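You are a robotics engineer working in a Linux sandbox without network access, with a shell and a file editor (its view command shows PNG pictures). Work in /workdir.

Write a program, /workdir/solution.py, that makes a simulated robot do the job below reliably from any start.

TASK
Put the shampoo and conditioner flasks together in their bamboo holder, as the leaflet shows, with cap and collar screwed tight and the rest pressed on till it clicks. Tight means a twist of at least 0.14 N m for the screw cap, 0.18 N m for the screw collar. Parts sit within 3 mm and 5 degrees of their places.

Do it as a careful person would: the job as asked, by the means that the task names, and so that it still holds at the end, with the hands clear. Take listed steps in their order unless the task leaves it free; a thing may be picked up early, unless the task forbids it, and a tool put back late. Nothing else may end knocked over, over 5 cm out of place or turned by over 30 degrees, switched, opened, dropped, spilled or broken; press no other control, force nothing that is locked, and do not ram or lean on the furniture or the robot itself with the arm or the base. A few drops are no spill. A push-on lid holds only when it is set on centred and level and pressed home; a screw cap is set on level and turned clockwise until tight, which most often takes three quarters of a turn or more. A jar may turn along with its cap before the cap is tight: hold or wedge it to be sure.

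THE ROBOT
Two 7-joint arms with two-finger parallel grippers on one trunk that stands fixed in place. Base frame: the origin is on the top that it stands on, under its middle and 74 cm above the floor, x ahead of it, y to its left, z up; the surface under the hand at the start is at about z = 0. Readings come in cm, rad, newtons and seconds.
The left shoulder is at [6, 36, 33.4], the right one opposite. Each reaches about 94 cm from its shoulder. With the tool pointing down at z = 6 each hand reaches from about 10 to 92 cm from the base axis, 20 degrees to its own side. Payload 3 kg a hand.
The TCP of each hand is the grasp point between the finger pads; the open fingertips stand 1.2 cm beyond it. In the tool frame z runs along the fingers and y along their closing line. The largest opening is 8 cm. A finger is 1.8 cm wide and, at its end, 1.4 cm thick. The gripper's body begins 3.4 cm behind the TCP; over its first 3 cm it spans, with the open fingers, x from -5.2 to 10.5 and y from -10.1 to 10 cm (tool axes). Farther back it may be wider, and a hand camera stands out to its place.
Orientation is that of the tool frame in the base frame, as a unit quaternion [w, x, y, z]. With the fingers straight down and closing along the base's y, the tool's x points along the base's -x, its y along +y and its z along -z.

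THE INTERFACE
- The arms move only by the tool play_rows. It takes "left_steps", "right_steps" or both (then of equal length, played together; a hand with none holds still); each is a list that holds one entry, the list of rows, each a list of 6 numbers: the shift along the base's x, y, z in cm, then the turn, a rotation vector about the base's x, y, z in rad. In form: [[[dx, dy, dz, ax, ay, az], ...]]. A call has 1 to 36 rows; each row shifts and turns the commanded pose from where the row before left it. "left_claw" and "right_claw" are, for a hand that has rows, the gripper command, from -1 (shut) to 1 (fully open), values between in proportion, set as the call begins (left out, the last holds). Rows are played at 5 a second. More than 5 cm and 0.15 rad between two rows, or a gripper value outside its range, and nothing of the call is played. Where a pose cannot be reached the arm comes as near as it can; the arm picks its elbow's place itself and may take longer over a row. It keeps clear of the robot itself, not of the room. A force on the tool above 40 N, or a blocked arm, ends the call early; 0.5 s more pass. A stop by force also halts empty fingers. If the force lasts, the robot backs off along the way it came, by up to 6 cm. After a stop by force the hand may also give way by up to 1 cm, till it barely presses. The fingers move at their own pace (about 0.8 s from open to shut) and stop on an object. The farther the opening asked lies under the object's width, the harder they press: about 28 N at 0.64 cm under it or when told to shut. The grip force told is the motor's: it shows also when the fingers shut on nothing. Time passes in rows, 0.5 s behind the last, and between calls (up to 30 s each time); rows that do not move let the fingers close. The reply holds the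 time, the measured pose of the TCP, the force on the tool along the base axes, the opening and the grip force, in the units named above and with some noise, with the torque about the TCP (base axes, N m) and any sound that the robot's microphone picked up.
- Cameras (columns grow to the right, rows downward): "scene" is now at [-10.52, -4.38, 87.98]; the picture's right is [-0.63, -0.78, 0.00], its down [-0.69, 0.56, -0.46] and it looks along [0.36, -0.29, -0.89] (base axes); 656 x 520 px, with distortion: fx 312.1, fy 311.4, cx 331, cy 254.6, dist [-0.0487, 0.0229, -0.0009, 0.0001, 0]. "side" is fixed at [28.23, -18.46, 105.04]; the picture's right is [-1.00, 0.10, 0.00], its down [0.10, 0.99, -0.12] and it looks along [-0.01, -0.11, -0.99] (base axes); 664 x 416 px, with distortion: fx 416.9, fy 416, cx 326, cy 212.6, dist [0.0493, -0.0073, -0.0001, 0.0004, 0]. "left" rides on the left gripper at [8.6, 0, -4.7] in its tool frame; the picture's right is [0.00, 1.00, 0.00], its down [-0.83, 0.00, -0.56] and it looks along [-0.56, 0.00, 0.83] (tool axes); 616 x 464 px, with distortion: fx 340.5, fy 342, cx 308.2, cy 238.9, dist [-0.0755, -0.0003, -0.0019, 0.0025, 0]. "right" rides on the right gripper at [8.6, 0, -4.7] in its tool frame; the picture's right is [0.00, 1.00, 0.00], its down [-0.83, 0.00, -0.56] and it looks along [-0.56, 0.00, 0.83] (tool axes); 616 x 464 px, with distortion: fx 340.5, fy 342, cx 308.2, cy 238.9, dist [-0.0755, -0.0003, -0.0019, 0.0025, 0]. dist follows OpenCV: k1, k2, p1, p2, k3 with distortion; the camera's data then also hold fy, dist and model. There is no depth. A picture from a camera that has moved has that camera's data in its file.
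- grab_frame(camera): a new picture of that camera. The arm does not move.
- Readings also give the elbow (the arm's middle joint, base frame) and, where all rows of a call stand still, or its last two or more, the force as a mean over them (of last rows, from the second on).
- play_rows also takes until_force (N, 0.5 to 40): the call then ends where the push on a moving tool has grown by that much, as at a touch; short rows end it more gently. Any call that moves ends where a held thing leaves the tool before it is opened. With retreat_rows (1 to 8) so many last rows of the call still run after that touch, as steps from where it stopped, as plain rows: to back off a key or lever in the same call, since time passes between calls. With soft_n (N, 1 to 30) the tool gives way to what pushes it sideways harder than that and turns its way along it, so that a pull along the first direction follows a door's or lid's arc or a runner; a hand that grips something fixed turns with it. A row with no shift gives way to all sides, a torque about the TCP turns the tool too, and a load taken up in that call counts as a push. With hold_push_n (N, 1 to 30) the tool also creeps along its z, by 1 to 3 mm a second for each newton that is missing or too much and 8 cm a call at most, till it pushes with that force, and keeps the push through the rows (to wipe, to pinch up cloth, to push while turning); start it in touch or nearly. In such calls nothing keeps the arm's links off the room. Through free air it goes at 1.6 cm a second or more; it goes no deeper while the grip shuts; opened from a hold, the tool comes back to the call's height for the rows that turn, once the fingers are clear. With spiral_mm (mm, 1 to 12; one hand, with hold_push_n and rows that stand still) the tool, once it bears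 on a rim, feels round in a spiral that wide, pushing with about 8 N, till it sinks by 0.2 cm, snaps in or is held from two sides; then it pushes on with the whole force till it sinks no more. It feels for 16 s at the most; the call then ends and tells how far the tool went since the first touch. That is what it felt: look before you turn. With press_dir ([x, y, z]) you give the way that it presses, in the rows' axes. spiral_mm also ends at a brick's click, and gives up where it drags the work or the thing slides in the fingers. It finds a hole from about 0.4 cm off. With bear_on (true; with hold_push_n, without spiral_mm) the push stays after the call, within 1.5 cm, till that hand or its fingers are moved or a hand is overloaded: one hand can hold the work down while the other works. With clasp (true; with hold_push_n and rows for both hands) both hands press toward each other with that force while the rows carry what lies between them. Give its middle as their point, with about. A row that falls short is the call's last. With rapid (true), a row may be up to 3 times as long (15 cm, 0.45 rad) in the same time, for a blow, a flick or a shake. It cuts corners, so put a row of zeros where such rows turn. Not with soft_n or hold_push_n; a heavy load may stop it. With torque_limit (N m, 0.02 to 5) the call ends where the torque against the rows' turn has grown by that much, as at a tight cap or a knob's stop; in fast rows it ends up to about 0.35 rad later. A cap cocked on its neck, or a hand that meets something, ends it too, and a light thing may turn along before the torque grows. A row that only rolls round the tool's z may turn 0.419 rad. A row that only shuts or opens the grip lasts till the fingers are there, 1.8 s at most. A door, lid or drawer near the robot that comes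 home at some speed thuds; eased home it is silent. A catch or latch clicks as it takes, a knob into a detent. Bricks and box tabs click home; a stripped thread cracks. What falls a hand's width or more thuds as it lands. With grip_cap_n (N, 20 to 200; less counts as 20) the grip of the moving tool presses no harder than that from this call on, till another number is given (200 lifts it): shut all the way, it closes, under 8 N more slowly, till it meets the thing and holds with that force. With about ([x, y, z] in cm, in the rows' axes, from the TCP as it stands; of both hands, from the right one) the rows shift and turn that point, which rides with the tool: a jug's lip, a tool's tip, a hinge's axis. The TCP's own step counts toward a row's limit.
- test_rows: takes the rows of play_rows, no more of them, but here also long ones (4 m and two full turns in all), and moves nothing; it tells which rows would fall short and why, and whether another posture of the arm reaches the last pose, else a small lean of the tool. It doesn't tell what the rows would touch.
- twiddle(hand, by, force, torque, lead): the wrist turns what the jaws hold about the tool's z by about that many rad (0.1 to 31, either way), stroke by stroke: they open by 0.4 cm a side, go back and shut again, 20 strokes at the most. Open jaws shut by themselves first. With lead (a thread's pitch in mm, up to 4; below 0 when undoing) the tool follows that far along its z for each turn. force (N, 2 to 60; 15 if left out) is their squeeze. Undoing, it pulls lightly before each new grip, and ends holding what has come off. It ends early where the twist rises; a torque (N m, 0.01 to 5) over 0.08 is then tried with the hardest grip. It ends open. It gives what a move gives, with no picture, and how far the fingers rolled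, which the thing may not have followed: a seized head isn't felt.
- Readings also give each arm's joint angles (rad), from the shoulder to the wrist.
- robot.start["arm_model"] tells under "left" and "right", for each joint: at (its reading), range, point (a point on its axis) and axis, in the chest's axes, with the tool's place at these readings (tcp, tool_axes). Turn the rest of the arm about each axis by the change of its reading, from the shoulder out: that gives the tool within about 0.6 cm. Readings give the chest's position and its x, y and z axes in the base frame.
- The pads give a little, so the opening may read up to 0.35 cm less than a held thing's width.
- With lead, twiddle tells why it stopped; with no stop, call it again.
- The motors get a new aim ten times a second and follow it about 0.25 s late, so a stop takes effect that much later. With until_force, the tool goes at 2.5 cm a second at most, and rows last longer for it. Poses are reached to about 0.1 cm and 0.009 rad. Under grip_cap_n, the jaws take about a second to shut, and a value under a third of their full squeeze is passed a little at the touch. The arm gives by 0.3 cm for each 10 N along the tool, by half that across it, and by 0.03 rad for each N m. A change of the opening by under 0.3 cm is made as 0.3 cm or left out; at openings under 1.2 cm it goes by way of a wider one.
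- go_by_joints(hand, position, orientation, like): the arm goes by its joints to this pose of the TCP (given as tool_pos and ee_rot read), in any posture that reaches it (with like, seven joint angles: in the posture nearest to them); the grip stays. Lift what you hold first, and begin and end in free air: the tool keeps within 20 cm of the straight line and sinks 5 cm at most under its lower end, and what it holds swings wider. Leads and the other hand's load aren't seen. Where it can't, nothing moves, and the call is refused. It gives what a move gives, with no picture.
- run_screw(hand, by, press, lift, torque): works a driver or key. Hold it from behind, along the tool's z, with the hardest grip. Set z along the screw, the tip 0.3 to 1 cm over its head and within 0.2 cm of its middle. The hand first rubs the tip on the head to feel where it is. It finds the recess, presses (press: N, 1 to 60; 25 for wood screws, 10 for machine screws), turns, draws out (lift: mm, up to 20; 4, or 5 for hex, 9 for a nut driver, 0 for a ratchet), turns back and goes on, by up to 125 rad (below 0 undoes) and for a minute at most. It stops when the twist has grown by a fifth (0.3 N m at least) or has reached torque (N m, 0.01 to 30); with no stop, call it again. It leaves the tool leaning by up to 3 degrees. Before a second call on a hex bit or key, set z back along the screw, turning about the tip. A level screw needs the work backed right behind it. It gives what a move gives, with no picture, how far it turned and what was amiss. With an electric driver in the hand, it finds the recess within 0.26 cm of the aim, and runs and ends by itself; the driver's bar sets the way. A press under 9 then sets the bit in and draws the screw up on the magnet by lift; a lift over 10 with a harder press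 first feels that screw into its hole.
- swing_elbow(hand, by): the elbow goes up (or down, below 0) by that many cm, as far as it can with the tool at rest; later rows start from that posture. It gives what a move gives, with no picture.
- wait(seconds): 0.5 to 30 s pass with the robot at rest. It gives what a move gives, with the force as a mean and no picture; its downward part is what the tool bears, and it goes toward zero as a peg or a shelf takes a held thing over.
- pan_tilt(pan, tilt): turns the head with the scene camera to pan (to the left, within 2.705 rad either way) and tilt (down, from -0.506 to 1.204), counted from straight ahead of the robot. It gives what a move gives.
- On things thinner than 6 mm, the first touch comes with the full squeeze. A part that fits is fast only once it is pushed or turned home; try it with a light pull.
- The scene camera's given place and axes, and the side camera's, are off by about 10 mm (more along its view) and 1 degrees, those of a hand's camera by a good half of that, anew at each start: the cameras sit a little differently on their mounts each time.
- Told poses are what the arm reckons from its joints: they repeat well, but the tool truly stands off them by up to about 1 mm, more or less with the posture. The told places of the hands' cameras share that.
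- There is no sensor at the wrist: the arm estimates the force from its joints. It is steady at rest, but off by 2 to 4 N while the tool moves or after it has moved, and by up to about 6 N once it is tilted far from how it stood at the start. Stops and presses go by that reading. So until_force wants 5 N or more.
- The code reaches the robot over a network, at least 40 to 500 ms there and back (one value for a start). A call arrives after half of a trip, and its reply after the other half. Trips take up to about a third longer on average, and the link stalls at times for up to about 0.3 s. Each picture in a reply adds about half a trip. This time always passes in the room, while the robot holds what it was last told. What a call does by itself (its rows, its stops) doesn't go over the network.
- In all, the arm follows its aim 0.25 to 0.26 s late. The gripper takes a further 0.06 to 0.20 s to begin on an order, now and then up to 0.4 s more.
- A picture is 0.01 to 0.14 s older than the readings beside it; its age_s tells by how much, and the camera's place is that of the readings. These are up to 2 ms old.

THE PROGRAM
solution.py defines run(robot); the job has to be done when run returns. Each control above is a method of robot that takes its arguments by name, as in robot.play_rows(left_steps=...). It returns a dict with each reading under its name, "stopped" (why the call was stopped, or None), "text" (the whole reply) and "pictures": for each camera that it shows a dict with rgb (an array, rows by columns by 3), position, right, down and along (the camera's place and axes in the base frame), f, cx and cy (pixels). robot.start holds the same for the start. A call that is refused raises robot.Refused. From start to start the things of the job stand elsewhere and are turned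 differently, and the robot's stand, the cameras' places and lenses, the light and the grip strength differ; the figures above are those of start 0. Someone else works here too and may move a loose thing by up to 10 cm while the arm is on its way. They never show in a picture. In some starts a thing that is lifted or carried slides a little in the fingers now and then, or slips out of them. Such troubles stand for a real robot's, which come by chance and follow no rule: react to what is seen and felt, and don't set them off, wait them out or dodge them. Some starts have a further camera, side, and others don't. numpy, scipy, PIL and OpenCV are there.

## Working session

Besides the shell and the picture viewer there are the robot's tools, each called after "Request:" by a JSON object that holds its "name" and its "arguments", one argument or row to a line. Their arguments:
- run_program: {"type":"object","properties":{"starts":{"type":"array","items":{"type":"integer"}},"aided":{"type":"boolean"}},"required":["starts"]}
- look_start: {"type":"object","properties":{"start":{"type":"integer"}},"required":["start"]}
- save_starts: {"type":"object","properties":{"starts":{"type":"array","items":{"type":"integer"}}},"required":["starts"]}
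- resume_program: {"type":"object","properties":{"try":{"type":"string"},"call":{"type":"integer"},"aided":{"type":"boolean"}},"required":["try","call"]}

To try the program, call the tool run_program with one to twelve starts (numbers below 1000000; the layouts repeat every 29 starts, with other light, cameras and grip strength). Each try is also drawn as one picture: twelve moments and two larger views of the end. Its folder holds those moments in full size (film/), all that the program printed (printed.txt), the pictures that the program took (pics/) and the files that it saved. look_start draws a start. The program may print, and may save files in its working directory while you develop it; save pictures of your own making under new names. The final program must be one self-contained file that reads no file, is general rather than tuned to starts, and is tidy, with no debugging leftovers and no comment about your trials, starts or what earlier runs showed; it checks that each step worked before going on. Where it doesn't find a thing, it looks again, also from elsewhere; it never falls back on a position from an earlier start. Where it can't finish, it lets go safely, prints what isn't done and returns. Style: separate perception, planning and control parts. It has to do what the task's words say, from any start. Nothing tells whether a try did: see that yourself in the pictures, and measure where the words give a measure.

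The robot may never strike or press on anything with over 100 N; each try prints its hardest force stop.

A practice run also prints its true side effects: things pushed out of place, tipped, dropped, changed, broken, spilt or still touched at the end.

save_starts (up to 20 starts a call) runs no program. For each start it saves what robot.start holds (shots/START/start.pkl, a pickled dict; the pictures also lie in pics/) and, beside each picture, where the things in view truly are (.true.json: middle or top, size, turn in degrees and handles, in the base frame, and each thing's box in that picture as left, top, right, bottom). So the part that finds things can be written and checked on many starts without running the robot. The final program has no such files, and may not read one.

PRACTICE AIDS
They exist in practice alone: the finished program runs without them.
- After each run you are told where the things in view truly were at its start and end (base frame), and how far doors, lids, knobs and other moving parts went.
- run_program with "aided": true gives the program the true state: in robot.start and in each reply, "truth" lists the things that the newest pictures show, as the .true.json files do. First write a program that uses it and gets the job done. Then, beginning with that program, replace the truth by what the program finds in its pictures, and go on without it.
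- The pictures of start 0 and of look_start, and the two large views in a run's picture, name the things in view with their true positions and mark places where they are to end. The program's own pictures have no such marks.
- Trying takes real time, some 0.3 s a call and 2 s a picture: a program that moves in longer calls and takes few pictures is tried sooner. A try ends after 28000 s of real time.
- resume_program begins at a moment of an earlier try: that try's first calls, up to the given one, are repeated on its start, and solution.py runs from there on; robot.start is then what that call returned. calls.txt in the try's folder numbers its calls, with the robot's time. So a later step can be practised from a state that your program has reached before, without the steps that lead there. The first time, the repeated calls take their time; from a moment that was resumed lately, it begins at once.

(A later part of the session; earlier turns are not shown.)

```bash
cd /workdir/dev; cat k_plan.py
```

```text
# --------------------------------------------------------------------------
# Planning: grasps, views, and which hand takes a part where
# --------------------------------------------------------------------------

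APPROACH = 9.0      # a part is looked at from this far before it is grasped
HOVER = 3.0         # gap under a held part while its place is looked at
LIFT = 5.0
UNKNOWN_HEIGHT = 16.0   # nothing but the leaflet stands taller on the table
OUT_OF_REACH = 100.0
END_GRIP = 9.0      # cost of gripping an oval by its ends, between which it tends to twist
HOLDER_SHIFTS = (4.0, 7.0)
READY = {"wall": np.array([1.0, -0.6, 0, 2.2, 0, 1.45, -0.8]), "room": np.array([-0.2, -0.4, 0, 2.1, 0, 1.4, -0.8])}
PARKED = {"wall": np.array([0.9, -0.75, 0, 1.6, 0, 2.2, -0.8]), "room": np.array([-2.0, -0.3, 0, 2.1, 0, 1.4, -0.8])}

Grasp = namedtuple("Grasp", "tool span opening cost")       # tool: its pose in the part's frame
Reach = namedtuple("Reach", "cost tool posture")            # posture: where the straight way to the tool pose begins
Landing = namedtuple("Landing", "cost tool pose")           # the tool as a part touches down, and the part as it settles
Transfer = namedtuple("Transfer", "cost name hand grasp pick spot")     # spot: a stop on the table, or None

HOLDER_GRASPS = [      # by the web between the pockets, or by an end wall
    Grasp(pose([x, 0.45, 3.4], yawed(heading) @ turn([0, lean, 0]) @ tool_down(0)), span, span + 1.1, abs(x) / 5 + abs(lean))
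    for x, span in ((0, 4.6), (9.4, 2.4), (-9.4, 2.4)) for heading in (PI / 2, -PI / 2) for lean in (0, 0.25, -0.25)]


def cheapest(options):
    return min(filter(None, options), key=lambda option: option.cost, default=None)


def solids_of(name, T):
    if name == HOLDER:
        return [Solid(T @ pose([0, 0, HOLDER_SIZE[2] / 2]), HOLDER_SIZE / 2)]
    if name == LEAFLET:
        width, height = LEAFLET_SIZE
        return [Solid(T @ LEAFLET_SHEET @ pose([0, 7, height / 2]), (width / 2 + 1, 7.6, height / 2 + 1))]
    shape = SHAPES[name]
    z, a, b = shape.rings[:, :3].T
    shoulder = shape.height if shape.round else z[a > b].max()
    solids = [Solid(T @ pose([0, 0, shoulder / 2]), (a.max(), b.max(), shoulder / 2), 0.9 * b.max())]
    if shoulder < shape.height:
        solids.append(Solid(T @ pose([0, 0, shape.height / 2]), (a[-1], a[-1], shape.height / 2), a[-1]))
    return solids


def load_spheres(name, held):
    shape = SHAPES[name]
    half = np.array([shape.length / 2, shape.width / 2, 0])
    spheres = spheres_in(-half, half + [0, 0, shape.height], min(shape.width, shape.height) / 2)
    return np.c_[apply(held, spheres[:, :3]), spheres[:, 3] * 1.25]


def lifted(tool):
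    """Where the tool goes with a part that it has taken: up, and partly back the way it came."""
    return shifted(tool, LIFT * unit(UP - tool[:3, 2]))


def grasp_at(name, tool, span, cost):
    """The grasp at a tool pose, drawn back till the palm clears the part; a list of one, or none."""
    for back in (0, 0.4, 0.8):
        centres = placed_spheres(backed(tool, back), HAND_SPHERES)
        if min((solid.distance(centres) - HAND_SPHERES[:, 3]).min() for solid in solids_of(name, np.eye(4))) > 0.25:
            return [Grasp(backed(tool, back), span, min(WIDEST, span + 1.5), cost + back)]
    return []


def fitting_grasps(step):
    """Grasps with which a part can be put on its seat: from above, and slanted for an oval one."""
    shape, found = SHAPES[step.name], []
    if shape.round:
        return grasp_at(step.name, pose([0, 0, step.grip], tool_down(0)), shape.width, 0)
    for across, span in ((0, shape.width), (PI / 2, shape.length)):
        for pitch in np.radians([0, 20, -20, 35, -35, 48, -48, 65, -65, 88]):
            tool = pose([0, 0, step.grip], yawed(across) @ turn([0, pitch, 0]) @ tool_down(0))
            cost = (0.5 + 0.5 * abs(pitch) if pitch else 0) + (END_GRIP if across else 0)
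            found += grasp_at(step.name, tool, span, cost)
    return sorted(found, key=lambda grasp: grasp.cost)


def table_grasps(name, rest, fine):
    """Grasps for moving a part about on the table; fine adds awkward ones for a part that is hemmed in."""
    shape, found, resting = SHAPES[name], [], rest.pose
    if 0 < rest.tilt < PI:
        axis = middle_of(name, resting)[2]
        holds = [(PI / 2 + half, shape.length, share * shape.height, max(1.6, axis + 0.6), 0.5 + 4 * abs(share))
                 for half in (0, PI) for share in (0, 0.18, -0.18)]
        holds += [(half, shape.height, 0, axis + 1.3, 2.5) for half in (0, PI) if not shape.round]
    else:
        spans = [(0, shape.width, 0)] + ([] if shape.round else [(PI / 2, shape.length, END_GRIP / 3)])
        depths = [(1.8, 0.5)] + ([(0.7, 2.5), (0, 3.5)] if fine and shape.round else [])
        holds = [(heading, span, 0, max(1.7, shape.height - depth - (0 if shape.round else shape.height / 12)), cost + extra)
                 for heading, span, extra in spans for depth, cost in depths]
    leans = np.radians(np.arange(-72, 73, 6) if fine else [0, 15, -15, 27, -27, 42, -42, 48])
    skews = (0, 0.14, -0.14, 0.28, -0.28) if fine and not shape.round else (0,)
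    for heading, span, offset, height, cost in holds:
        for skew in skews:
            chord = span / math.cos(skew) + 1.8 * abs(math.tan(skew))
            for lean in leans if chord < WIDEST - 0.35 else []:
                aside = offset + min(0.6, 1.5 * abs(lean)) * np.sign(lean)
                tool = pose(rotation=yawed(heading + skew)) @ pose([aside, 0, height], turn([0, lean, 0]) @ tool_down(0))
                found += grasp_at(name, inverse(resting) @ tool, chord, cost + 0.7 * abs(lean) + 8 * abs(skew))
    return sorted(found, key=lambda grasp: grasp.cost)


def landings(name, grasp):
    """The ways to set a held part down at the origin. It may touch down askew, so long as it then falls into a rest."""
    shape, spheres, best = SHAPES[name], tool_spheres(grasp.opening), {}
    leans = np.radians(np.arange(-48, 89))
    for lean, R in zip(leans, turn(np.outer(leans, [0, 1, 0])) @ tool_down(0) @ grasp.tool[:3, :3].T):
        part = shape.grounded(R)
        rest = shape.rest_for(part)
        side = unit(R[2, :2]) if shape.round else np.array([0, math.copysign(1, R[2, 1])])
        up = R @ np.r_[math.sin(rest.tilt) * side, math.cos(rest.tilt)]
        fall = math.acos(min(1, up[2]))
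        share = fall / max(0.1, rest.most - rest.tilt if tilt_of(part) > rest.tilt else rest.tilt - rest.least)
        cost, kind = 12 * share ** 2 + 2 * fall + max(0, lean - 0.85) * 5, (rest.tilt, lean > 0.85)
        if share < (0.85 if shape.round else 0.4) and (kind not in best or cost < best[kind].cost):
            tool = part @ grasp.tool
            if Space.gap(placed_spheres(tool, spheres), spheres[:, 3], [], FINGER_SPHERES) > 0.4:
                best[kind] = Landing(cost, tool, shape.grounded(turn(fall * unit(np.cross(up, UP))) @ R))
    return list(best.values())


def touch_down(name, grasp, tool, spot):
    """The tool's and the part's pose of a planned landing, made good for how the part is really held."""
    for landing in sorted(landings(name, grasp), key=lambda landing: landing.cost):
        if abs(tilt_of(landing.pose) - tilt_of(spot)) < 0.1 and abs(math.asin(landing.tool[2, 0]) - math.asin(tool[2, 0])) < 0.2:
            place = pose(middle_of(name, spot) * [1, 1, 0], yawed(math.atan2(-tool[0, 1], tool[1, 1])))
            return place @ landing.tool, place @ landing.pose
    return tool, spot


class Planner:
    """Chooses among hands, grasps and postures, with the idle arm parked."""

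    def __init__(self, world):
        self.world, self.shunned = world, {hand: [] for hand in HANDS}
        leaflet = world.poses[LEAFLET]
        back = leaflet[:3, 1]
        feet = {hand: foot_of(hand) for hand in HANDS}
        inner = max(HANDS, key=lambda hand: feet[hand] @ back)
        self.sides = {inner: "wall", other_hand(inner): "room"}
        behind, beside = leaflet[:3, 3] + 13 * back, feet[inner] + 25 * back
        along = unit(behind - beside)
        normal = unit(back - (back @ along) * along)
        self.wall = Solid(pose(behind + 50 * normal, np.c_[along, normal, UP]), (300, 50, 300))
        self.anchors = [foot[:2] for foot in feet.values()] + list(apply(leaflet, [(-21, -9, 0), (21, -9, 0)])[:, :2])

    def parked(self, hand, work=None):
        """An idle arm's posture; it turns its back on work that comes near its foot, and leans away."""
        x, y = (np.inf, 0) if work is None else (work - foot_of(hand))[:2]
        if self.sides[hand] == "wall" or math.hypot(x, y) > 27:
            return PARKED[self.sides[hand]]
        away = math.atan2(y if hand == "right" else -y, x) - PI
        return np.array([min((-2.7, -2.1, -1.5), key=lambda q: abs(q - away)), 0.5, 0, 1.5, 0, 1.2, -0.8])

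    def ready(self, hand):
        return READY[self.sides[hand]]

    def solids(self, without=()):
        things = [solid for name, T in self.world.poses.items() if name not in without for solid in solids_of(name, T)]
        return things + [self.wall]

    def unknown_solids(self):
        """Where things may stand that have not been found yet."""
        heights = [SHAPES[name].height if name in SHAPES else HOLDER_SIZE[2] for name in self.world.missing() if name != LEAFLET]
        return [Solid(pose([50, 0, 0]), (50, 90, min(UNKNOWN_HEIGHT, max(heights) + 1)))] if heights else []

    def space(self, hand, without=(), work=None):
        return Space(hand, self.solids(without), self.parked(other_hand(hand), work))

    def reach(self, space, choices, tool, ways, near=None, bound=np.inf):
        """The easiest of some tool poses. ways(T) gives the poses that straight moves lead from or to."""
        best, choices = None, np.array([T for T in choices if abs(T[2, 1]) < 0.25 and T[2, 2] < 0.1])
        for T in choices[space.tool_gap(choices, tool) > 0.35] if len(choices) else []:
            ends = ways(T)
            swept = np.array([T] + [stepped(T, pose_gap(T, end) * share) for end in ends for share in (.2, .45, .7, 1)])
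            gap = space.tool_gap(swept, tool).min()
            if gap < 0.35:
                continue
            for cost, joints in best_postures(space, T, 2, near):
                cost += 0.8 * max(0, 2 - gap)
                if cost >= bound:
                    break
                paths = [follow(space.hand, joints, end) for end in ends]
                if any(path is None or space.arm_gap(path).min() < 0.3 for path in paths):
                    continue
                posture = paths[0][-1]
                cost += 4 * max(0, 1 - joint_room(np.vstack(paths)).min() / 0.15) + self.dislike(space.hand, posture)
                if cost < bound and follow(space.hand, posture, T) is not None:
                    best, bound = Reach(cost, T, posture), cost
        return best

    def dislike(self, hand, posture):
        """Extra cost of a posture for being like ones that have led to trouble."""
        return sum(6 * math.exp(-np.sum((posture - bad) ** 2) / 0.5) for bad in self.shunned[hand])

    def pick(self, hand, name, grasp, T, bound=np.inf):
        choices = [T @ like @ grasp.tool for like in likenesses(SHAPES[name])]
        return self.reach(self.space(hand, [name], T[:3, 3]), choices, tool_spheres(grasp.opening),
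                          lambda tool: [backed(tool, APPROACH), lifted(tool)], bound=bound)

    def place(self, hand, step, grasp):
        seat, rise = self.world.seat(step), self.world.free_height(step) + HOVER
        choices = [seat @ like @ grasp.tool for like in likenesses(SHAPES[step.name])]

        def ways(tool):
            strokes = [tool @ pose(rotation=yawed(a)) for a in (-1.3, 1.3)] if step.fixing == "screw" else []
            return [shifted(tool, rise * UP), backed(tool, APPROACH)] + strokes

        without = [step.name] + ([] if step.base == HOLDER else self.world.stack(step))
        return self.reach(self.space(hand, without, seat[:3, 3]), choices, tool_spheres(grasp.opening), ways)

    def press(self, hand, step, near=None):
        """The pose in which the shut fingertips touch the top of a seated part."""
        top = self.world.seat(step) @ pose([0, 0, SHAPES[step.name].height + FINGER_REACH])
        choices = [top @ pose(rotation=tool_down(a)) for a in np.arange(12) * PI / 6]
        return self.reach(self.space(hand, self.world.stack(step) + [step.name], top[:3, 3]), choices, tool_spheres(0),
                          lambda tool: [backed(tool, APPROACH)], near)

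    def direct(self, step, T, active, places):
        """The best way to bring a part from pose T straight to its seat. places keeps what is worked out."""
        best = None
        for hand in sorted(HANDS, key=lambda hand: hand != active):
            for index, grasp in enumerate(fitting_grasps(step)):
                cost = grasp.cost + (0 if hand == active else 1.2)
                bound = np.inf if best is None else best.cost
                if cost >= bound or places.get((hand, index), True) is None:
                    continue
                pick = self.pick(hand, step.name, grasp, T, bound - cost)
                if pick is None:
                    continue
                if (hand, index) not in places:
                    places[hand, index] = self.place(hand, step, grasp)
                if places[hand, index] is not None and cost + pick.cost + places[hand, index].cost < bound:
                    best = Transfer(cost + pick.cost + places[hand, index].cost, step.name, hand, grasp, pick, None)
        return best

    def on_table(self, points):
        """Whether points lie among places where things have been seen to stand."""
        hull = cv2.convexHull(np.array(self.anchors + self.world.table_marks, np.float32))
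        return np.array([cv2.pointPolygonTest(hull, (float(x), float(y)), False) > 0 for x, y in points[:, :2]])

    def free_spots(self, name):
        """Bare places on the table that are easy for both hands, the best first."""
        points = np.array([(x, y, 4.0) for x in range(10, 70, 2) for y in range(-60, 61, 2)])
        points = points[self.on_table(points)]
        solids = self.solids([name]) + CAMERA_MAST + ARM_FEET
        room = np.min([solid.distance(points - lower * UP) for solid in solids for lower in (0, 3)], 0)
        room -= max(SHAPES[name].length, SHAPES[name].height) / 2
        cost = np.maximum(0, 8 - room)
        for hand in HANDS:
            away = np.linalg.norm((points - foot_of(hand))[:, :2], axis=1)
            cost += 0.4 * np.maximum(0, np.abs(away - 50) - 12)
        spots = []
        for i in np.argsort(cost):
            if room[i] > 2 and all(np.linalg.norm(points[i, :2] - spot[:2]) > 7 for spot in spots):
                spots.append(points[i] * [1, 1, 0])
        return spots[:4]

    def table_picks(self, step, active, enough=12, drawback=lambda grasp: 0):
        """Ways to pick a part up, the best first: (cost, hand, grasp, reach). drawback adds to a grasp's cost."""
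        name, T, picks = step.name, self.world.poses[step.name], []
        for fine in (False, True):
            grasps = table_grasps(name, SHAPES[name].rest_for(T), fine) + ([] if fine else fitting_grasps(step))
            for cost, grasp in sorted(((grasp.cost + drawback(grasp), grasp) for grasp in grasps), key=lambda entry: entry[0]):
                for hand in HANDS:
                    pick = self.pick(hand, name, grasp, T) if len(picks) < enough and cost < OUT_OF_REACH else None
                    if pick is not None:
                        picks.append((cost + pick.cost + (0 if hand == active else 1.2), hand, grasp, pick))
            if picks:
                break
            enough = min(enough, 4)
        return sorted(picks, key=lambda entry: entry[0])

    def ways_down(self, hand, name, grasp, landing, points):
        """The ways to land a held part at some points, the easiest first: (reach, pose of the part)."""
        space, spheres, found = self.space(hand, [name]), tool_spheres(grasp.opening), []
        distinct = 12 if abs(landing.pose[2, 2]) < 0.99 else 1 if SHAPES[name].round else 6
        for point in points:
            for first in range(distinct):
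                choices = [pose(point, yawed(k * PI / 6)) @ landing.tool for k in range(first, 12, distinct)]
                reach = self.reach(space, choices, spheres, lambda tool: [shifted(tool, 4 * UP), backed(tool, APPROACH)])
                if reach is not None:
                    found.append((reach, reach.tool @ inverse(landing.tool) @ landing.pose))
        return sorted(found, key=lambda way: way[0].cost)

    def put_down(self, hand, name, grasp, spot=None):
        """The reach for setting a held part down, and its pose then: as like the given one as can be."""
        def unlikeness(way):
            return 0 if spot is None else np.linalg.norm(pose_gap(spot, nearest_likeness(SHAPES[name], way[1], spot))[3:])

        tilt = 0 if spot is None else tilt_of(spot)
        options = sorted(landings(name, grasp), key=lambda landing: landing.cost + 10 * abs(tilt_of(landing.pose) - tilt))
        for points in ([] if spot is None else [middle_of(name, spot) * [1, 1, 0]], self.free_spots(name)):
            for landing in options:
                ways = self.ways_down(hand, name, grasp, landing, points)
                if ways:
                    return min(ways, key=lambda way: way[0].cost + 20 * unlikeness(way))
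        raise Failure(f"there is no place to put the {name} down")

    def relay(self, step, active, places=None):
        """The best way to move a part to a bare spot; given places, to a pose nearer to being fitted."""
        name, shape, now = step.name, SHAPES[step.name], tilt_of(self.world.poses[step.name])
        points, onward, best = self.free_spots(name), {}, None

        def fits(landing):
            return tilt_of(landing.pose) < (0.1 if shape.round else 2)

        def worth(landing):
            tilt = tilt_of(landing.pose)
            if places is None or fits(landing):
                return landing.cost if tilt < now + 0.2 else np.inf
            return landing.cost + 10 + 5 * tilt if tilt < now - 0.2 else np.inf

        def drawback(grasp):
            return min(map(worth, landings(name, grasp)), default=np.inf)

        for tried, (cost, hand, grasp, pick) in enumerate(self.table_picks(step, active, 16, drawback)):
            if best is not None and tried > 4:
                break
            for landing in landings(name, grasp):
                ways = self.ways_down(hand, name, grasp, landing, points) if worth(landing) < np.inf else []
                for rank, (down, spot) in enumerate(ways):
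                    total = cost - drawback(grasp) + worth(landing) + down.cost
                    if best is not None and (rank > 2 or total + 1 > best.cost):
                        break
                    if places is not None and fits(landing):
                        key = (hand, *spot[:3, 2:].round(1).ravel(), shape.round or round(heading_of(spot) % PI, 1))
                        if key not in onward:
                            onward[key] = self.direct(step, spot, hand, places)
                        total += onward[key].cost if onward[key] else 30 if now > 2 else np.inf
                    if total < (np.inf if best is None else best.cost):
                        best = Transfer(total, name, hand, grasp, pick, spot)
        return best

    def make_way(self, step, active):
        """A move that brings a hemmed-in part into the open, or else a loose neighbour that is in the way."""
        relay, trial, tried = self.relay(step, active), self.after(()), []
        if relay is not None:
            return relay
        middle = middle_of(step.name, self.world.poses[step.name])
        loose = [other for other in self.world.loose() if other != step]
        for other in sorted(loose, key=lambda other: np.linalg.norm(self.world.poses[other.name][:3, 3] - middle))[:4]:
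            del trial.world.poses[other.name]
            tried.append(other)
            if trial.table_picks(step, active, 1):
                return next(filter(None, (self.relay(blocker, active) for blocker in tried[::-1])), None)
        return None

    def transfer(self, step, active):
        """How to get a part on its way: straight to its seat if that is easy, else by way of the table."""
        places = {}
        options = [self.direct(step, self.world.poses[step.name], active, places)]
        if options[0] is None or options[0].cost > 6:
            relay = self.relay(step, active, places)
            options.append(relay and relay._replace(cost=relay.cost + 1))
        best = cheapest(options)
        if best is None and any(self.place(hand, step, grasp) for hand in HANDS for grasp in fitting_grasps(step)):
            return self.make_way(step, active)
        return best

    def after(self, steps):
        """A planner for the state in which these steps are done."""
        planner = copy.deepcopy(self)
        for step in steps:
            planner.world.fix(step)
        return planner

    def early_move(self, active):
        """A move that is needed before the flasks go in, lest a seat or a part be out of reach later; or None."""
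        if self.seats_cost() >= OUT_OF_REACH:
            return self.holder_shift(active)
        for index, step in enumerate(STEPS):
            if step.name in self.world.poses and not self.after(STEPS[:index]).table_picks(step, active, 1):
                move = self.make_way(step, active) or self.holder_shift(active, step)
                if move is not None:
                    return move
        return None

    def seats_cost(self):
        """How awkward the round parts' seats are to reach."""
        planner, total = self.after(()), 0
        for step in STEPS:
            if SHAPES[step.name].round:
                reaches = [planner.place(hand, step, fitting_grasps(step)[0]) for hand in HANDS]
                total += min((reach.cost for reach in reaches if reach), default=OUT_OF_REACH)
            planner.world.fix(step)
        return total

    def holder_shift(self, active, hemmed=None):
        """The least shift of the empty holder that leaves the seats and a hemmed-in part in reach, or what clears its way."""
        holder, options = self.world.poses[HOLDER], []
        outline = apply(holder, spheres_in(HOLDER_SIZE * [-0.5, -0.5, 0], HOLDER_SIZE * [0.5, 0.5, 1], 1.0)[:, :3])

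        def bars(solids, shift):
            gaps = np.array([[solid.distance(outline + share * shift).min() for share in (0, 0.5, 1)] for solid in solids])
            return (gaps[:, 1:] < np.minimum(gaps[:, :1], 1.8)).any()

        for distance in HOLDER_SHIFTS:
            for heading in np.arange(12) * PI / 6:
                shift, trial = distance * yawed(heading)[:, 0], self.after(())
                trial.world.put(HOLDER, shifted(holder, shift))
                if bars(solids_of(LEAFLET, self.world.poses[LEAFLET]) + CAMERA_MAST + ARM_FEET, shift) or (
                        hemmed and not trial.table_picks(hemmed, None, 1)):
                    continue
                blockers = [step for step in self.world.loose() if bars(solids_of(step.name, self.world.poses[step.name]), shift)]
                options.append((trial.seats_cost() + 10 * len(blockers), shift, blockers))
            for cost, shift, blockers in sorted(options, key=lambda option: option[0]):
                move = cost < OUT_OF_REACH and (self.relay(blockers[0], active) if blockers else self.holder_pick(shift))
                if move:
                    return move
        return None

    def holder_pick(self, shift):
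        holder, options = self.world.poses[HOLDER], []
        for hand in HANDS:
            for grasp in HOLDER_GRASPS:
                pick = self.reach(
                    self.space(hand, [HOLDER], holder[:3, 3]), [holder @ grasp.tool], tool_spheres(grasp.opening),
                    lambda tool: [backed(tool, APPROACH), shifted(tool, shift), backed(shifted(tool, shift), APPROACH)])
                options.append(pick and Transfer(pick.cost + grasp.cost, HOLDER, hand, grasp, pick, shifted(holder, shift)))
        return cheapest(options)

    def view(self, hand, target, distance, tool, used, near):
        """A posture whose camera looks at a point, from another side than the used tool poses did."""
        things = self.solids(self.world.lost) + CAMERA_MAST + ARM_FEET
        space, best = Space(hand, self.solids() + self.unknown_solids(), self.parked(other_hand(hand))), None
        for pitch in (0.0, 0.3, 0.55, -0.25):
            for heading in np.arange(12) * PI / 6:
                R = yawed(heading) @ turn([0, pitch, 0]) @ tool_down(0)
                T = pose(target - R @ (CAMERA_PLACE + distance * CAMERA_SIGHT), R)
                sight = np.linspace(apply(T, CAMERA_PLACE), target, 12)[:-2]
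                if space.tool_gap(T[None], tool)[0] < 2.5:
                    continue
                hidden = min(solid.distance(sight).min() for solid in things) < 0.5
                sameness = sum(max(0, T[:3, 1] @ other[:3, 1] + 0.6) ** 2 for other in used[-4:])
                for cost, joints in best_postures(space, T, 1, near):
                    cost += 1.5 * sameness + 0.5 * abs(pitch) + 6 * hidden + self.dislike(hand, joints)
                    if best is None or cost < best.cost:
                        best = Reach(cost, T, joints)
        return best

    def search_spot(self, name, seen):
        """The next point to look at for a missing thing, and from how far. seen lists (point, view) of earlier looks."""
        known = self.world.poses.get(name, self.world.poses.get(HOLDER))
        middle = np.array([30.0, 0, 0]) if known is None else known[:3, 3] * [1, 1, 0]
        points = np.array([(x, y, 1.0) for x in range(-2, 76, 3) for y in range(-69, 70, 3)])
        points = points[np.min([solid.distance(points) for solid in self.solids(self.world.lost) + ARM_FEET], 0) > 0.5]
        chance = np.exp(-np.linalg.norm(points - middle, axis=1) / (12 if name in self.world.lost else 25))
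        for point, view in seen:
            chance *= np.where(np.linalg.norm(points - point, axis=1) < 8, 0.5, 1)
            if view is not None:
                chance *= 1 - 0.95 * view.coverage(points)
        gain = (np.linalg.norm(points[:, None] - points, axis=-1) < 14) @ chance
        return points[gain.argmax()], 36 if len(seen) < 8 else 28
```

```bash
cd /workdir/dev; cat k_arms.py x_eyes.py x_log.py build.sh
```

```text
# --------------------------------------------------------------------------
# Control: single moves of the arms
# --------------------------------------------------------------------------

EMPTY = 0.4     # an opening under this holds nothing


class Setback(Exception):
    """Something did not go as planned; the step is worth another try."""


class Blocked(Setback):
    """An arm did not get where it was sent."""


class Failure(Exception):
    """The job cannot be finished."""


def rows_between(A, B, stride):
    gap = pose_gap(A, B)
    count = max(1, math.ceil(max(np.linalg.norm(gap[:3]) / stride, np.linalg.norm(gap[3:]) / 0.14)))
    return [gap / count] * count


class Arms:
    def __init__(self, robot):
        self.robot, self.state, self.clicks = robot, robot.start, 0

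    def call(self, control, **arguments):
        reply = getattr(self.robot, control)(**arguments)
        if "left_tool_pos" in reply:
            self.state = reply
        self.clicks += len(re.findall(r"heard:.*(?:snap|click)", reply.get("text", "")))
        return reply

    def joints(self, hand):
        return np.array(self.state[hand + "_joint angles"], float)

    def tool(self, hand):
        w, x, y, z = self.state[hand + "_ee_rot"]
        return pose(self.state[hand + "_tool_pos"], Rotation.from_quat([x, y, z, w]).as_matrix())

    def opening(self, hand):
        return self.state[hand + "_opening"]

    def picture(self, camera):
        return self.call("grab_frame", camera=camera)["pictures"][camera]

    def play(self, hand, rows, **options):
        """Plays rows; tells why they were stopped, or None."""
        return self.call("play_rows", **{hand + "_steps": [np.array(rows, float).tolist()]}, **options)["stopped"]

    def line(self, hand, target, stride=3.0, rest=0, **options):
        """Moves the tool straight to a pose; tells why it was stopped, or None."""
        rows = rows_between(self.tool(hand), target, stride) + [np.zeros(6)] * rest
        for first in range(0, len(rows), 36):
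            stopped = self.play(hand, rows[first:first + 36], **options)
            if stopped:
                return stopped
        return None

    def move(self, hand, target, stride=3.0, **options):
        """A straight move through free air that has to arrive."""
        stopped = self.line(hand, target, stride, **options)
        gap = pose_gap(self.tool(hand), target)
        if np.linalg.norm(gap[:3]) > 0.6 or np.linalg.norm(gap[3:]) > 0.06:
            raise Blocked(f"the {hand} hand fell short ({stopped})")

    def align(self, hand, target):
        """A straight move, corrected until the tool stands exactly at the pose."""
        self.move(hand, target, 1.5, rest=1)
        for _ in range(2):
            gap = pose_gap(self.tool(hand), target)
            if np.linalg.norm(gap[:2]) > 0.035 or np.linalg.norm(gap[3:]) > 0.008:
                self.play(hand, [gap, np.zeros(6)])

    def grip(self, hand, opening):
        self.play(hand, [np.zeros(6)], **{hand + "_claw": min(opening, WIDEST) / 4 - 1})

    def push_down(self, hand, force, rows=5, **options):
        self.play(hand, np.zeros((rows, 6)), hold_push_n=force, press_dir=[0, 0, -1], **options)

    def swing(self, hand, joints, splits=3):
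        """Goes to a posture by the joints, in shorter legs if the robot finds no way in one."""
        T = tool_at(hand, joints)
        x, y, z, w = Rotation.from_matrix(T[:3, :3]).as_quat().tolist()
        try:
            stopped = self.call("go_by_joints", hand=hand, position=T[:3, 3].tolist(), orientation=[w, x, y, z],
                                like=joints.tolist())["stopped"]
        except self.robot.Refused as refusal:
            if not splits:
                raise Blocked(f"the {hand} arm has no way ({refusal})") from None
            self.swing(hand, (self.joints(hand) + joints) / 2, splits - 1)
            self.swing(hand, joints, splits - 1)
            return
        if stopped:
            raise Blocked(f"the {hand} arm was stopped ({stopped})")

    def glide(self, hand, joints):
        """Goes to a posture as swing does, but slowly, for carrying things."""
        way = np.linspace(self.joints(hand), joints, 101)
        tools = link_frames(hand, way)[:, 8]
        effort = np.linalg.norm(np.diff(tools[:, :3, 3], axis=0), axis=1) / 1.8 + np.abs(way[1] - way[0]).max() / 0.15
        marks = np.searchsorted(np.cumsum(effort), np.arange(1, effort.sum()))
        marks = [*(marks + 1), 100]
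        for first in range(0, len(marks), 10):
            leg = marks[first:first + 10]
            poses = [self.tool(hand), *tools[leg]]
            stopped = self.play(hand, [row for a, b in zip(poses, poses[1:]) for row in rows_between(a, b, 4)][:36])
            if stopped and self.opening(hand) < EMPTY:
                return
            if stopped or np.abs(self.joints(hand) - way[leg[-1]]).max() > (0.15 if leg[-1] == 100 else 0.35):
                self.swing(hand, way[leg[-1]])

    def raise_both(self, height):
        rows = [[[0, 0, height / 4, 0, 0, 0]] * 4]
        self.call("play_rows", left_steps=rows, right_steps=rows)


import pickle
class View:
    def coverage(s,P): return 1.0*(np.linalg.norm(P-s.spot,axis=1)<20)
class Eyes:
    """truth-based stand-in"""
    def __init__(s,world): s.world=world; s.mounts={}; s.log=[]
    def view(s,camera,picture,joints,opening):
        v=View(); v.camera=camera; t=LAST['reply'].get('truth') or []; t=t['things'] if isinstance(t,dict) else t
        v.truth={a['name']:a for a in t}; v.joints=joints; v.opening=opening
        p,a=np.array(picture['position']),np.array(picture['along']); v.spot=p-a*p[2]/a[2]
        C=pose(p,np.c_[picture['right'],picture['down'],picture['along']])
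        v.tool=None if camera=='scene' else LAST['job'].arms.tool(camera)
        v.rec=dict(camera=camera,picture=picture,joints=joints,opening=opening,tool=v.tool,truth=v.truth,poses=dict(s.world.poses),bases=dict(s.world.bases),held=LAST['job'].held,asked=[],call=LAST['n'])
        s.log.append(v.rec); return v
    def true(s,t,like=None):
        if 'T' in t: return t['T'].copy() if like is None else nearest_likeness(SHAPES[t['name']],t['T'],like)
        n=t['name']; R=yawed(math.radians(t['yaw']))
        if n in(HOLDER,LEAFLET): return pose(t['centre'][:2]+[0],R)
        if t['tilt']>45: R=R@turn([math.radians(t['tilt'])*(-1 if n==SHAMPOO else 1),0,0])
        T=pose(t['centre'],R)@pose([0,0,-SHAPES[n].height/2])
        if t['tilt']<3 and T[2,3]<.2: T[2,3]=0
        return T if like is None else nearest_likeness(SHAPES[n],T,like)
    def discover(s,v,names):
        v.rec['asked'].append(('discover',list(names)))
        found=[n for n in names if n in v.truth]
        for n in found: s.world.put(n,s.true(v.truth[n]))
        return found
    def review(s,v,subject=None,held=None):
        v.rec['asked'].append(('review',subject)); moved=[]
        for n,t in v.truth.items():
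            if n==held or (n in s.world.bases and n!=subject): continue
            if n in s.world.missing(): s.world.put(n,s.true(t)); continue
            old=s.world.poses[n]; T=s.true(t,old if n in SHAPES else None); g=pose_gap(old,T)
            if np.linalg.norm(g[:3])>1.5 and n!=subject: moved.append(n); print('MOVED',n,g.round(1))
            if n==subject or n in moved: s.world.put(n,T)
        if subject and subject not in v.truth: print('   subject not in truth',subject)
        return moved
    def calibrate(s,views):
        views[-1].rec['asked'].append(('calibrate',[v.rec['call'] for v in views])); s.mounts[views[0].camera]=np.eye(4); return True
    def locate_held(s,v,name):
        v.rec['asked'].append(('held',name))
        if name not in v.truth: return None
        T=s.world.poses[name]; d=np.array(v.truth[name]['centre'])-middle_of(name,T); print('   in hand',name,(v.tool[:3,:3].T@d).round(2),v.truth[name]['tilt'],round(math.degrees(tilt_of(T))))
        return shifted(T,d)
    def rise_on_seat(s,v,step):
        v.rec['asked'].append(('rise',step.name))
        if step.name not in v.truth: return None
        t=v.truth[step.name]; d=s.true(t)[:3,3]-s.world.seat(step)[:3,3]; print('   on seat',step.name,d.round(2),t['tilt'],t['yaw'],t['foot_top_z'])
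        return None if np.linalg.norm(d[:2])>1 else d[2]


import pickle,time,traceback
LAST={'n':0}
def _dump(o,f):
    import json
    def enc(x):
        if isinstance(x,np.ndarray): return int(x.sum()) if x.ndim==3 else x.round(4).tolist()
        if isinstance(x,np.generic): return x.item()
        return str(x)
    json.dump(o,open(f,'w'),default=enc)
def _brief(r,h):
    extra=[l for l in r['text'].split('\n') if not l.startswith(('left','right','chest','head ','head,','t:','stopped','truth','stops so far'))]
    return f"t={r['t']} p={r[h+'_tool_pos']} F={r[h+'_ft_force']} o={r[h+'_opening']} {re.sub(r' .(left|right) hand.: the force on the tool changed.*',' TOUCH',r['stopped'] or '')[:150]} {str(extra)[:200] if extra else ''}"
class Logged:
    def __init__(s,robot): s.r=robot; s.start=robot.start; s.Refused=robot.Refused; s.log=[('start',{},robot.start)]
    def __getattr__(s,name):
        def f(**k):
            LAST['n']+=1
            try: r=getattr(s.r,name)(**k)
            except s.Refused as e:
                s.log.append((name,k,str(e))); print(f"  #{LAST['n']} {name} REFUSED {e}"); raise
            s.log.append((name,k,r)); LAST['reply']=r
            h=k.get('hand') or ('left' if 'left_steps' in k else 'right')
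            opts={a:b for a,b in k.items() if a in('until_force','hold_push_n','spiral_mm','by')}
            if 'left_tool_pos' in r and (opts or r['stopped'] or 'heard' in r['text'] or 'short' in r['text'].split('truth')[0]): print(f"  #{LAST['n']} {name} {h} {opts} {_brief(r,h)}")
            return r
        return f
def _trace(cls,names):
    for n in names:
        def wrap(f,n=n):
            def g(self,*a,**k):
                d=''
                if a and isinstance(a[0],Transfer): d=f"{a[0].name} {a[0].hand} cost {a[0].cost:.1f} lean {math.degrees(math.acos(min(1,-a[0].pick.tool[2,2]))):.0f} at {a[0].pick.tool[:3,3].round(1)} spot {None if a[0].spot is None else a[0].spot[:3,3].round(1)}"
                elif a and isinstance(a[0],Step): d=a[0].name
                LAST['job']=self; print(f"#{LAST['n']} t={self.arms.state['t']} {n} {d}")
                return f(self,*a,**k)
            return g
        setattr(cls,n,wrap(getattr(cls,n)))
_trace(Job,'survey calibrate carry_out put_down fit confirm press_again screw_again withdraw look_at'.split())
_run=run
def run(robot):
    L=Logged(robot); t0=time.process_time()
    try: _run(L)
    except Exception: traceback.print_exc(file=__import__('sys').stdout)
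    finally:
        print('cpu',round(time.process_time()-t0),'robot time',LAST['job'].arms.state['t'])
        if getattr(robot,'offline',False) is not True:
            _dump([(n,k,r if isinstance(r,str) else {a:b for a,b in r.items() if a not in('pictures','truth','text','arm_model')}) for n,k,r in L.log],'calls.json')
            _dump(getattr(LAST['job'].eyes,'log',[]),'views.json')
cd /workdir/dev
case $1 in
aided) cat k_geom.py k_parts.py k_arm.py k_coll.py k_plan.py x_eyes.py k_arms.py k_job.py x_log.py > ../solution.py;;
dev) cat k_head.py k_geom.py k_parts.py k_arm.py k_coll.py k_see.py k_plan.py k_arms.py k_job.py x_log.py > ../solution.py;;
final) cat k_head.py k_geom.py k_parts.py k_arm.py k_coll.py k_see.py k_plan.py k_arms.py k_job.py > ../solution.py;;
esac
```

```bash
cd /workdir/dev; cat k_job.py
```

```text
# --------------------------------------------------------------------------
# Control: the job
# --------------------------------------------------------------------------

TRIES = 8
TOUCH = 7.0         # force that counts as a touch
PRESS = 30.0
THREAD_PITCH = 3.0  # mm
THREAD_RISE = 0.6   # a cap rests this far above its seat before it is turned
SEATED = 0.28       # a part this near its seat's height is home


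class Job:
    def __init__(self, robot):
        self.arms, self.world = Arms(robot), World()
        self.eyes, self.planner = Eyes(self.world), None
        self.hand = None                    # the hand at work
        self.parked = {}                    # hand: posture
        self.bound_for = None               # the hand and posture last travelled to
        self.held, self.grasp = None, None
        self.done, self.clicked, self.tight = [], set(), set()

    # ---- getting about

    def spheres(self, hand):
        carrying = self.held and hand == self.hand
        return tool_spheres(self.arms.opening(hand), load_spheres(self.held, inverse(self.grasp.tool)) if carrying else None)

    def travel(self, hand, posture):
        solids = self.planner.solids([self.held]) + self.planner.unknown_solids()
        space, self.bound_for = Space(hand, solids, self.arms.joints(other_hand(hand))), (hand, posture)
        route = plan_route(space, self.arms.joints(hand), posture, self.spheres(hand))
        if route is None:
            raise Blocked(f"no clear route for the {hand} arm")
        self.parked.pop(hand, None)
        for waypoint in route:
            if self.held and hand == self.hand:
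                self.arms.glide(hand, waypoint)
                self.check_hold()
            else:
                self.arms.swing(hand, waypoint)

    def park(self, hand, posture):
        if hand not in self.parked:
            self.travel(hand, self.planner.ready(hand))
        self.travel(hand, posture)
        self.parked[hand] = posture

    def use(self, hand, work=None):
        """Makes this the hand at work, with the other arm out of the way of the work."""
        idle = other_hand(hand)
        posture = self.planner.parked(idle, work)
        if idle not in self.parked or (posture is not self.planner.parked(idle) and (posture != self.parked[idle]).any()):
            self.park(idle, posture)
        self.hand = hand
        if hand in self.parked:
            self.travel(hand, self.planner.ready(hand))

    def back_off(self, distance=APPROACH):
        self.arms.line(self.hand, backed(self.arms.tool(self.hand), distance))

    # ---- looking

    def see(self, camera=None):
        camera = camera or self.hand
        picture = self.arms.picture(camera)
        if self.held:
            self.world.poses[self.held] = self.arms.tool(self.hand) @ inverse(self.grasp.tool)
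        joints = {hand: self.arms.joints(hand) for hand in HANDS}
        return self.eyes.view(camera, picture, joints, None if camera == "scene" else self.arms.opening(camera))

    def look_at(self, target, distance, used):
        """A picture of a point from a side that none of the used tool poses had; None if there is no such view."""
        reach = self.planner.view(self.hand, target, distance, self.spheres(self.hand), used, self.arms.joints(self.hand))
        if reach is None:
            return None
        used.append(reach.tool)
        self.travel(self.hand, reach.posture)
        return self.see()

    def find_leaflet(self):
        """The leaflet tells on which side the wall is, so it is looked for before the arms swing."""
        pan, tilt = self.arms.state["head pan, tilt"]
        for turned in (0, 0.5, -0.5, 1.1, -1.1):
            if turned:
                self.arms.call("pan_tilt", pan=pan + turned, tilt=tilt - 0.1)
            if self.eyes.discover(self.see("scene"), [LEAFLET]):
                return
        raise Failure("the leaflet is nowhere to be seen")

    def find_missing(self):
        """Looks about, from ever other places, until it is known where every thing is."""
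        used, seen = [], []
        for _ in range(30):
            missing = self.world.missing(self.held)
            if not missing:
                return
            self.rise()
            target, distance = self.planner.search_spot(missing[0], seen)
            view = self.look_at(target, distance, used)
            seen.append((target, view))
            if view is not None:
                self.eyes.discover(view, missing)
            if len(seen) % 6 == 0 and not self.held:
                self.use(other_hand(self.hand))
        raise Failure(f"the {missing[0]} is nowhere to be seen")

    def rise(self):
        """Takes the hand up above whatever may stand unseen on the table."""
        tool = self.arms.tool(self.hand)
        lowest = (placed_spheres(tool, self.spheres(self.hand))[:, 2] - self.spheres(self.hand)[:, 3]).min()
        for target in (shifted(tool, (UNKNOWN_HEIGHT + 1 - lowest) * UP), backed(tool, 6)) if lowest < UNKNOWN_HEIGHT else ():
            way = follow(self.hand, self.arms.joints(self.hand), target)
            if way is not None and self.planner.space(self.hand, [self.held]).full_gap(way, self.spheres(self.hand)).min() > 0.3:
                self.arms.line(self.hand, target)
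                return

    def calibrate(self):
        """Finds how the working hand's camera sits on its mount, from views all round the holder."""
        views, used = [], []
        for distance in (38, 27, 33, 24, 30, 36):
            if len(views) >= 4 and self.eyes.calibrate(views):
                return
            view = self.look_at(middle_of(HOLDER, self.world.poses[HOLDER]), distance, used)
            if view is not None:
                self.eyes.review(view)
                views.append(view)
            if HOLDER in self.world.lost:
                raise Setback("the holder is not where it was")
        if not self.eyes.calibrate(views):
            raise Setback(f"the {self.hand} camera could not be calibrated")

    def prepare(self, hand, work=None):
        self.use(hand, work)
        if hand not in self.eyes.mounts:
            self.calibrate()
            return False
        return True

    def survey(self):
        self.arms.raise_both(12)
        self.find_leaflet()
        self.planner = Planner(self.world)
        hand = min(HANDS, key=lambda hand: self.planner.sides[hand] != "wall")
        self.travel(hand, self.planner.ready(hand))
        self.use(hand)
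        self.eyes.discover(self.see("scene"), [HOLDER])

    # ---- taking things up and putting them down

    def sight(self, name):
        """Measures where a thing is now. Plans no longer hold if it, or one near it, has been moved."""
        view, before = self.see(), self.world.poses[name]
        moved = self.eyes.review(view, name, self.held)
        gap = pose_gap(before, self.world.poses[name])
        return view, not moved and np.linalg.norm(gap[:3]) < 1.5 and np.linalg.norm(gap[3:]) < 0.25

    def take(self, transfer):
        """Closes the fingers on a thing."""
        name, hand, grasp, arms = transfer.name, self.hand, transfer.grasp, self.arms
        arms.grip(hand, grasp.opening)
        self.travel(hand, transfer.pick.posture)
        aim = transfer.pick.tool
        for last in (False, True):
            if not self.sight(name)[1]:
                if last:
                    self.back_off()
                raise Setback(f"things have moved about the {name}")
            T = self.world.poses[name]
            aim = (T if name == HOLDER else nearest_likeness(SHAPES[name], T, aim @ inverse(grasp.tool))) @ grasp.tool
            if not last:
                arms.move(hand, backed(aim, APPROACH / 2))
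                arms.move(hand, aim, 0.5, until_force=2 * TOUCH)
            elif np.linalg.norm(pose_gap(arms.tool(hand), aim)[:2]) > 0.1:
                arms.move(hand, aim, 0.5)
        arms.grip(hand, 0)
        if not 0.45 * min(grasp.span, 2) < arms.opening(hand) < grasp.span + 0.45:
            arms.grip(hand, grasp.opening)
            self.back_off()
            raise Setback(f"the {name} is not in the grip as it should be")
        self.held, self.grasp = name, grasp._replace(span=arms.opening(hand))

    def check_hold(self):
        if self.held and self.arms.opening(self.hand) < EMPTY:
            name, self.held = self.held, None
            self.world.lose(name, self.arms.tool(self.hand))
            raise Setback(f"the {name} slipped out of the fingers")

    def measure_hold(self, view):
        """Updates the grasp to how the part really sits in the fingers."""
        T = self.eyes.locate_held(view, self.held)
        if T is not None:
            self.grasp = self.grasp._replace(tool=inverse(T) @ view.tool)

    def aim_for(self, T):
        """The tool pose that brings the held part to pose T."""
        now = self.arms.tool(self.hand) @ inverse(self.grasp.tool)
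        return nearest_likeness(SHAPES[self.held], T, now) @ self.grasp.tool

    def release(self):
        self.arms.grip(self.hand, max(self.grasp.opening, self.arms.opening(self.hand) + 1))
        self.held = None

    def lift(self):
        tool = self.arms.tool(self.hand)
        self.arms.line(self.hand, shifted(tool, 0.8 * UP), 0.8)
        self.check_hold()
        self.arms.line(self.hand, lifted(tool), 2)
        self.check_hold()

    def put_down(self, spot=None):
        """Stands or lays the held part on a bare spot of the table."""
        name, hand = self.held, self.hand
        for _ in range(3):
            reach, landed = self.planner.put_down(hand, name, self.grasp, spot)
            self.travel(hand, reach.posture)
            view = self.see()
            self.measure_hold(view)
            if not self.eyes.review(view, None, name):
                break
            spot = None
        aim, landed = touch_down(name, self.grasp, reach.tool, landed)
        self.arms.move(hand, shifted(aim, 1.2 * UP), 2)
        self.arms.line(hand, shifted(aim, -0.3 * UP), 0.25, until_force=TOUCH - 1)
        self.check_hold()
        self.world.put(name, landed)
        self.release()
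        self.back_off()
        self.sight(name)

    def slide_holder(self, target):
        shift = target[:3, 3] - self.world.poses[HOLDER][:3, 3]
        tool = self.arms.tool(self.hand)
        self.arms.line(self.hand, shifted(tool, 0.5 * UP), 0.5)
        self.arms.line(self.hand, shifted(tool, shift + 0.5 * UP), 0.5, until_force=25)
        self.arms.line(self.hand, shifted(self.arms.tool(self.hand), -0.5 * UP), 0.25)
        self.world.put(HOLDER, self.arms.tool(self.hand) @ inverse(tool) @ self.world.poses[HOLDER])
        self.release()
        self.back_off()
        self.sight(HOLDER)

    # ---- fitting

    def height_over_seat(self, step):
        return (self.arms.tool(self.hand) @ inverse(self.grasp.tool))[2, 3] - self.world.seat(step)[2, 3]

    def hover(self, step):
        """Brings the held part over its seat and measures both; tells whether that is in reach."""
        self.use(self.hand, self.world.seat(step)[:3, 3])
        for _ in range(4):
            self.find_missing()
            reach = self.planner.place(self.hand, step, self.grasp)
            if reach is None:
                return False
            self.travel(self.hand, reach.posture)
            for _ in range(3):
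                view, unmoved = self.sight(step.base)
                if not unmoved:
                    break
                self.measure_hold(view)
                above = shifted(self.aim_for(self.world.seat(step)), (self.world.free_height(step) + HOVER / 2) * UP)
                gap = pose_gap(self.arms.tool(self.hand), above)
                if np.linalg.norm(gap[3:]) > 0.35:
                    break
                self.arms.align(self.hand, above)
                self.check_hold()
                if np.linalg.norm(gap[:2]) < 0.25 and np.linalg.norm(gap[3:]) < 0.05:
                    return True
        return False

    def insert(self, step, feel):
        """Lowers the held part onto its seat and presses it on; tells whether it went in."""
        arms, hand, clicks = self.arms, self.hand, self.arms.clicks
        limit = {"set": 0.5, "press": 0.4, "screw": THREAD_RISE + 0.4}[step.fixing]
        arms.line(hand, shifted(self.aim_for(self.world.seat(step)), -0.5 * UP), 0.35, until_force=TOUCH)
        self.check_hold()
        if feel and self.height_over_seat(step) > limit:
            arms.push_down(hand, 10, spiral_mm=4)
        if step.fixing == "press":
            arms.push_down(hand, PRESS)
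        elif self.height_over_seat(step) > limit:
            arms.push_down(hand, 10)
        self.check_hold()
        if arms.clicks > clicks:
            self.clicked.add(step.name)
        return step.name in self.clicked or self.height_over_seat(step) < limit

    def fit(self, step):
        """Puts the held part on its seat and lets go of it."""
        for attempt in range(3):
            if not self.hover(step):
                break
            above = self.arms.tool(self.hand)
            if self.insert(step, feel=attempt > 0):
                self.release()
                self.world.fix(step)
                if step.fixing == "screw":
                    self.screw(step)
                self.back_off()
                return
            self.arms.line(self.hand, shifted(self.arms.tool(self.hand), (above[2, 3] + 1 - self.arms.tool(self.hand)[2, 3]) * UP), 1)
        raise Setback(f"the {step.name} did not go on")

    def screw(self, step, rise=THREAD_RISE):
        """Turns a cap that lies on its thread, between the open fingers, until it is tight."""
        for _ in range(3):
            upright = self.world.seat(step) @ pose([0, 0, step.grip + rise], tool_down(0))
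            heading = heading_of(self.arms.tool(self.hand)) - heading_of(upright)
            self.arms.align(self.hand, pose(upright[:3, 3], yawed(heading) @ upright[:3, :3]))
            reply = self.arms.call("twiddle", hand=self.hand, by=15, force=20, torque=step.twist, lead=THREAD_PITCH)
            if "rose to the torque" in (reply["stopped"] or ""):
                self.tight.add(step.name)
                return
            rise = THREAD_RISE / 2

    def return_to(self, step, reach, opening):
        if reach is None:
            raise Failure(f"the {step.name} is out of reach on its seat")
        self.arms.grip(self.hand, opening)
        self.travel(self.hand, reach.posture)
        if not self.sight(step.base)[1]:
            raise Setback(f"things have moved about the {step.base}")

    def press_again(self, step):
        """Presses a seated part home with the shut fingertips."""
        reach = self.planner.press(self.hand, step, self.arms.joints(self.hand))
        before, clicks = self.world.seat(step), self.arms.clicks
        self.return_to(step, reach, 0)
        top = shifted(reach.tool, (self.world.seat(step) - before)[:3, 3])
        self.arms.move(self.hand, backed(top, 1.5))
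        self.arms.line(self.hand, backed(top, -0.5), 0.3, until_force=TOUCH)
        self.arms.push_down(self.hand, PRESS)
        if self.arms.clicks == clicks:
            self.arms.line(self.hand, backed(self.arms.tool(self.hand), -0.5), 0.05, until_force=5)
        if self.arms.clicks > clicks:
            self.clicked.add(step.name)
        self.back_off()
        self.arms.grip(self.hand, WIDEST)

    def screw_again(self, step, rise):
        """Takes hold of a cap once more; one that stopped too high is eased back before it is turned on."""
        grasp = fitting_grasps(step)[0]
        reach = self.planner.place(self.hand, step, grasp)
        self.return_to(step, reach, grasp.opening)
        aim = pose(self.world.seat(step)[:3, 3] + (step.grip + rise) * UP, reach.tool[:3, :3])
        self.arms.move(self.hand, backed(aim, 4))
        self.arms.move(self.hand, aim, 0.5, until_force=2 * TOUCH)
        if step.name in self.tight:
            self.tight.remove(step.name)
            self.arms.call("twiddle", hand=self.hand, by=-3, force=20)
            self.arms.grip(self.hand, grasp.opening)
        self.screw(step, rise)
        self.back_off()

    def confirm(self, step):
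        """Looks whether a part is home, and presses or turns it again if it is not."""
        used = []
        for attempt in range(4):
            rise = self.eyes.rise_on_seat(self.see(), step)
            for distance in (22, 26) if rise is None else ():
                view = self.look_at(self.world.seat(step)[:3, 3], distance, used)
                rise = rise if rise is not None or view is None else self.eyes.rise_on_seat(view, step)
            if rise is None:
                self.world.lose(step.name, self.world.seat(step))
                raise Setback(f"the {step.name} is not on its seat")
            fast = {"set": True, "press": step.name in self.clicked or attempt > 0, "screw": step.name in self.tight}
            if fast[step.fixing] and (rise < SEATED or (step.name in self.clicked and rise < 2 * SEATED)):
                self.done.append(step.name)
                return
            if step.fixing == "screw":
                self.screw_again(step, min(rise, 2 * THREAD_RISE))
            else:
                self.press_again(step)
        raise Failure(f"the {step.name} does not go home")

    # ---- the whole

    def carry_out(self, transfer):
        if not self.prepare(transfer.hand, self.world.poses[transfer.name][:3, 3]):
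            return
        self.take(transfer)
        if transfer.name == HOLDER:
            self.slide_holder(transfer.spot)
            return
        self.lift()
        if transfer.spot is None:
            self.fit(next(step for step in STEPS if step.name == transfer.name))
        else:
            self.put_down(transfer.spot)

    def advance(self, step):
        """Does the next thing that a step needs."""
        if self.held:
            self.put_down()
        if self.hand not in self.eyes.mounts and HOLDER not in self.world.missing():
            self.calibrate()
        self.find_missing()
        if step.name in self.world.bases:
            self.confirm(step)
            return
        move = None if self.world.bases else self.planner.early_move(self.hand)
        move = move or self.planner.transfer(step, self.hand)
        if move is None:
            raise Failure(f"there is no way to bring the {step.name} to its seat")
        self.carry_out(move)

    def work(self):
        self.survey()
        for step in STEPS:
            setbacks = 0
            for _ in range(3 * TRIES):
                try:
                    self.advance(step)
                except Setback as setback:
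                    setbacks += 1
                    print(f"{step.name}: {setback}")
                    if isinstance(setback, Blocked):
                        self.planner.shunned[self.bound_for[0]].append(self.bound_for[1])
                    with contextlib.suppress(Setback):
                        self.check_hold()
                if step.name in self.done or setbacks == TRIES:
                    break
            if step.name not in self.done:
                raise Failure(f"the {step.name} could not be fitted")

    def withdraw(self):
        """Puts down what is held and takes the hand clear of the work."""
        if self.held:
            with contextlib.suppress(Setback, Failure, self.arms.robot.Refused):
                self.put_down()
        if self.held:
            self.arms.line(self.hand, shifted(self.arms.tool(self.hand), -40 * UP), 0.5, until_force=TOUCH)
            self.release()
            self.back_off()
        if self.hand:
            with contextlib.suppress(Setback):
                self.travel(self.hand, self.planner.ready(self.hand))


def run(robot):
    job = Job(robot)
    try:
        job.work()
    except (Failure, Setback, robot.Refused) as problem:
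        print(f"Stopped: {problem}.")
    job.withdraw()
    left = [step.name for step in STEPS if step.name not in job.done]
    print("Not done: " + ", ".join(left) if left else "Both flasks are put together in their holder.")
```

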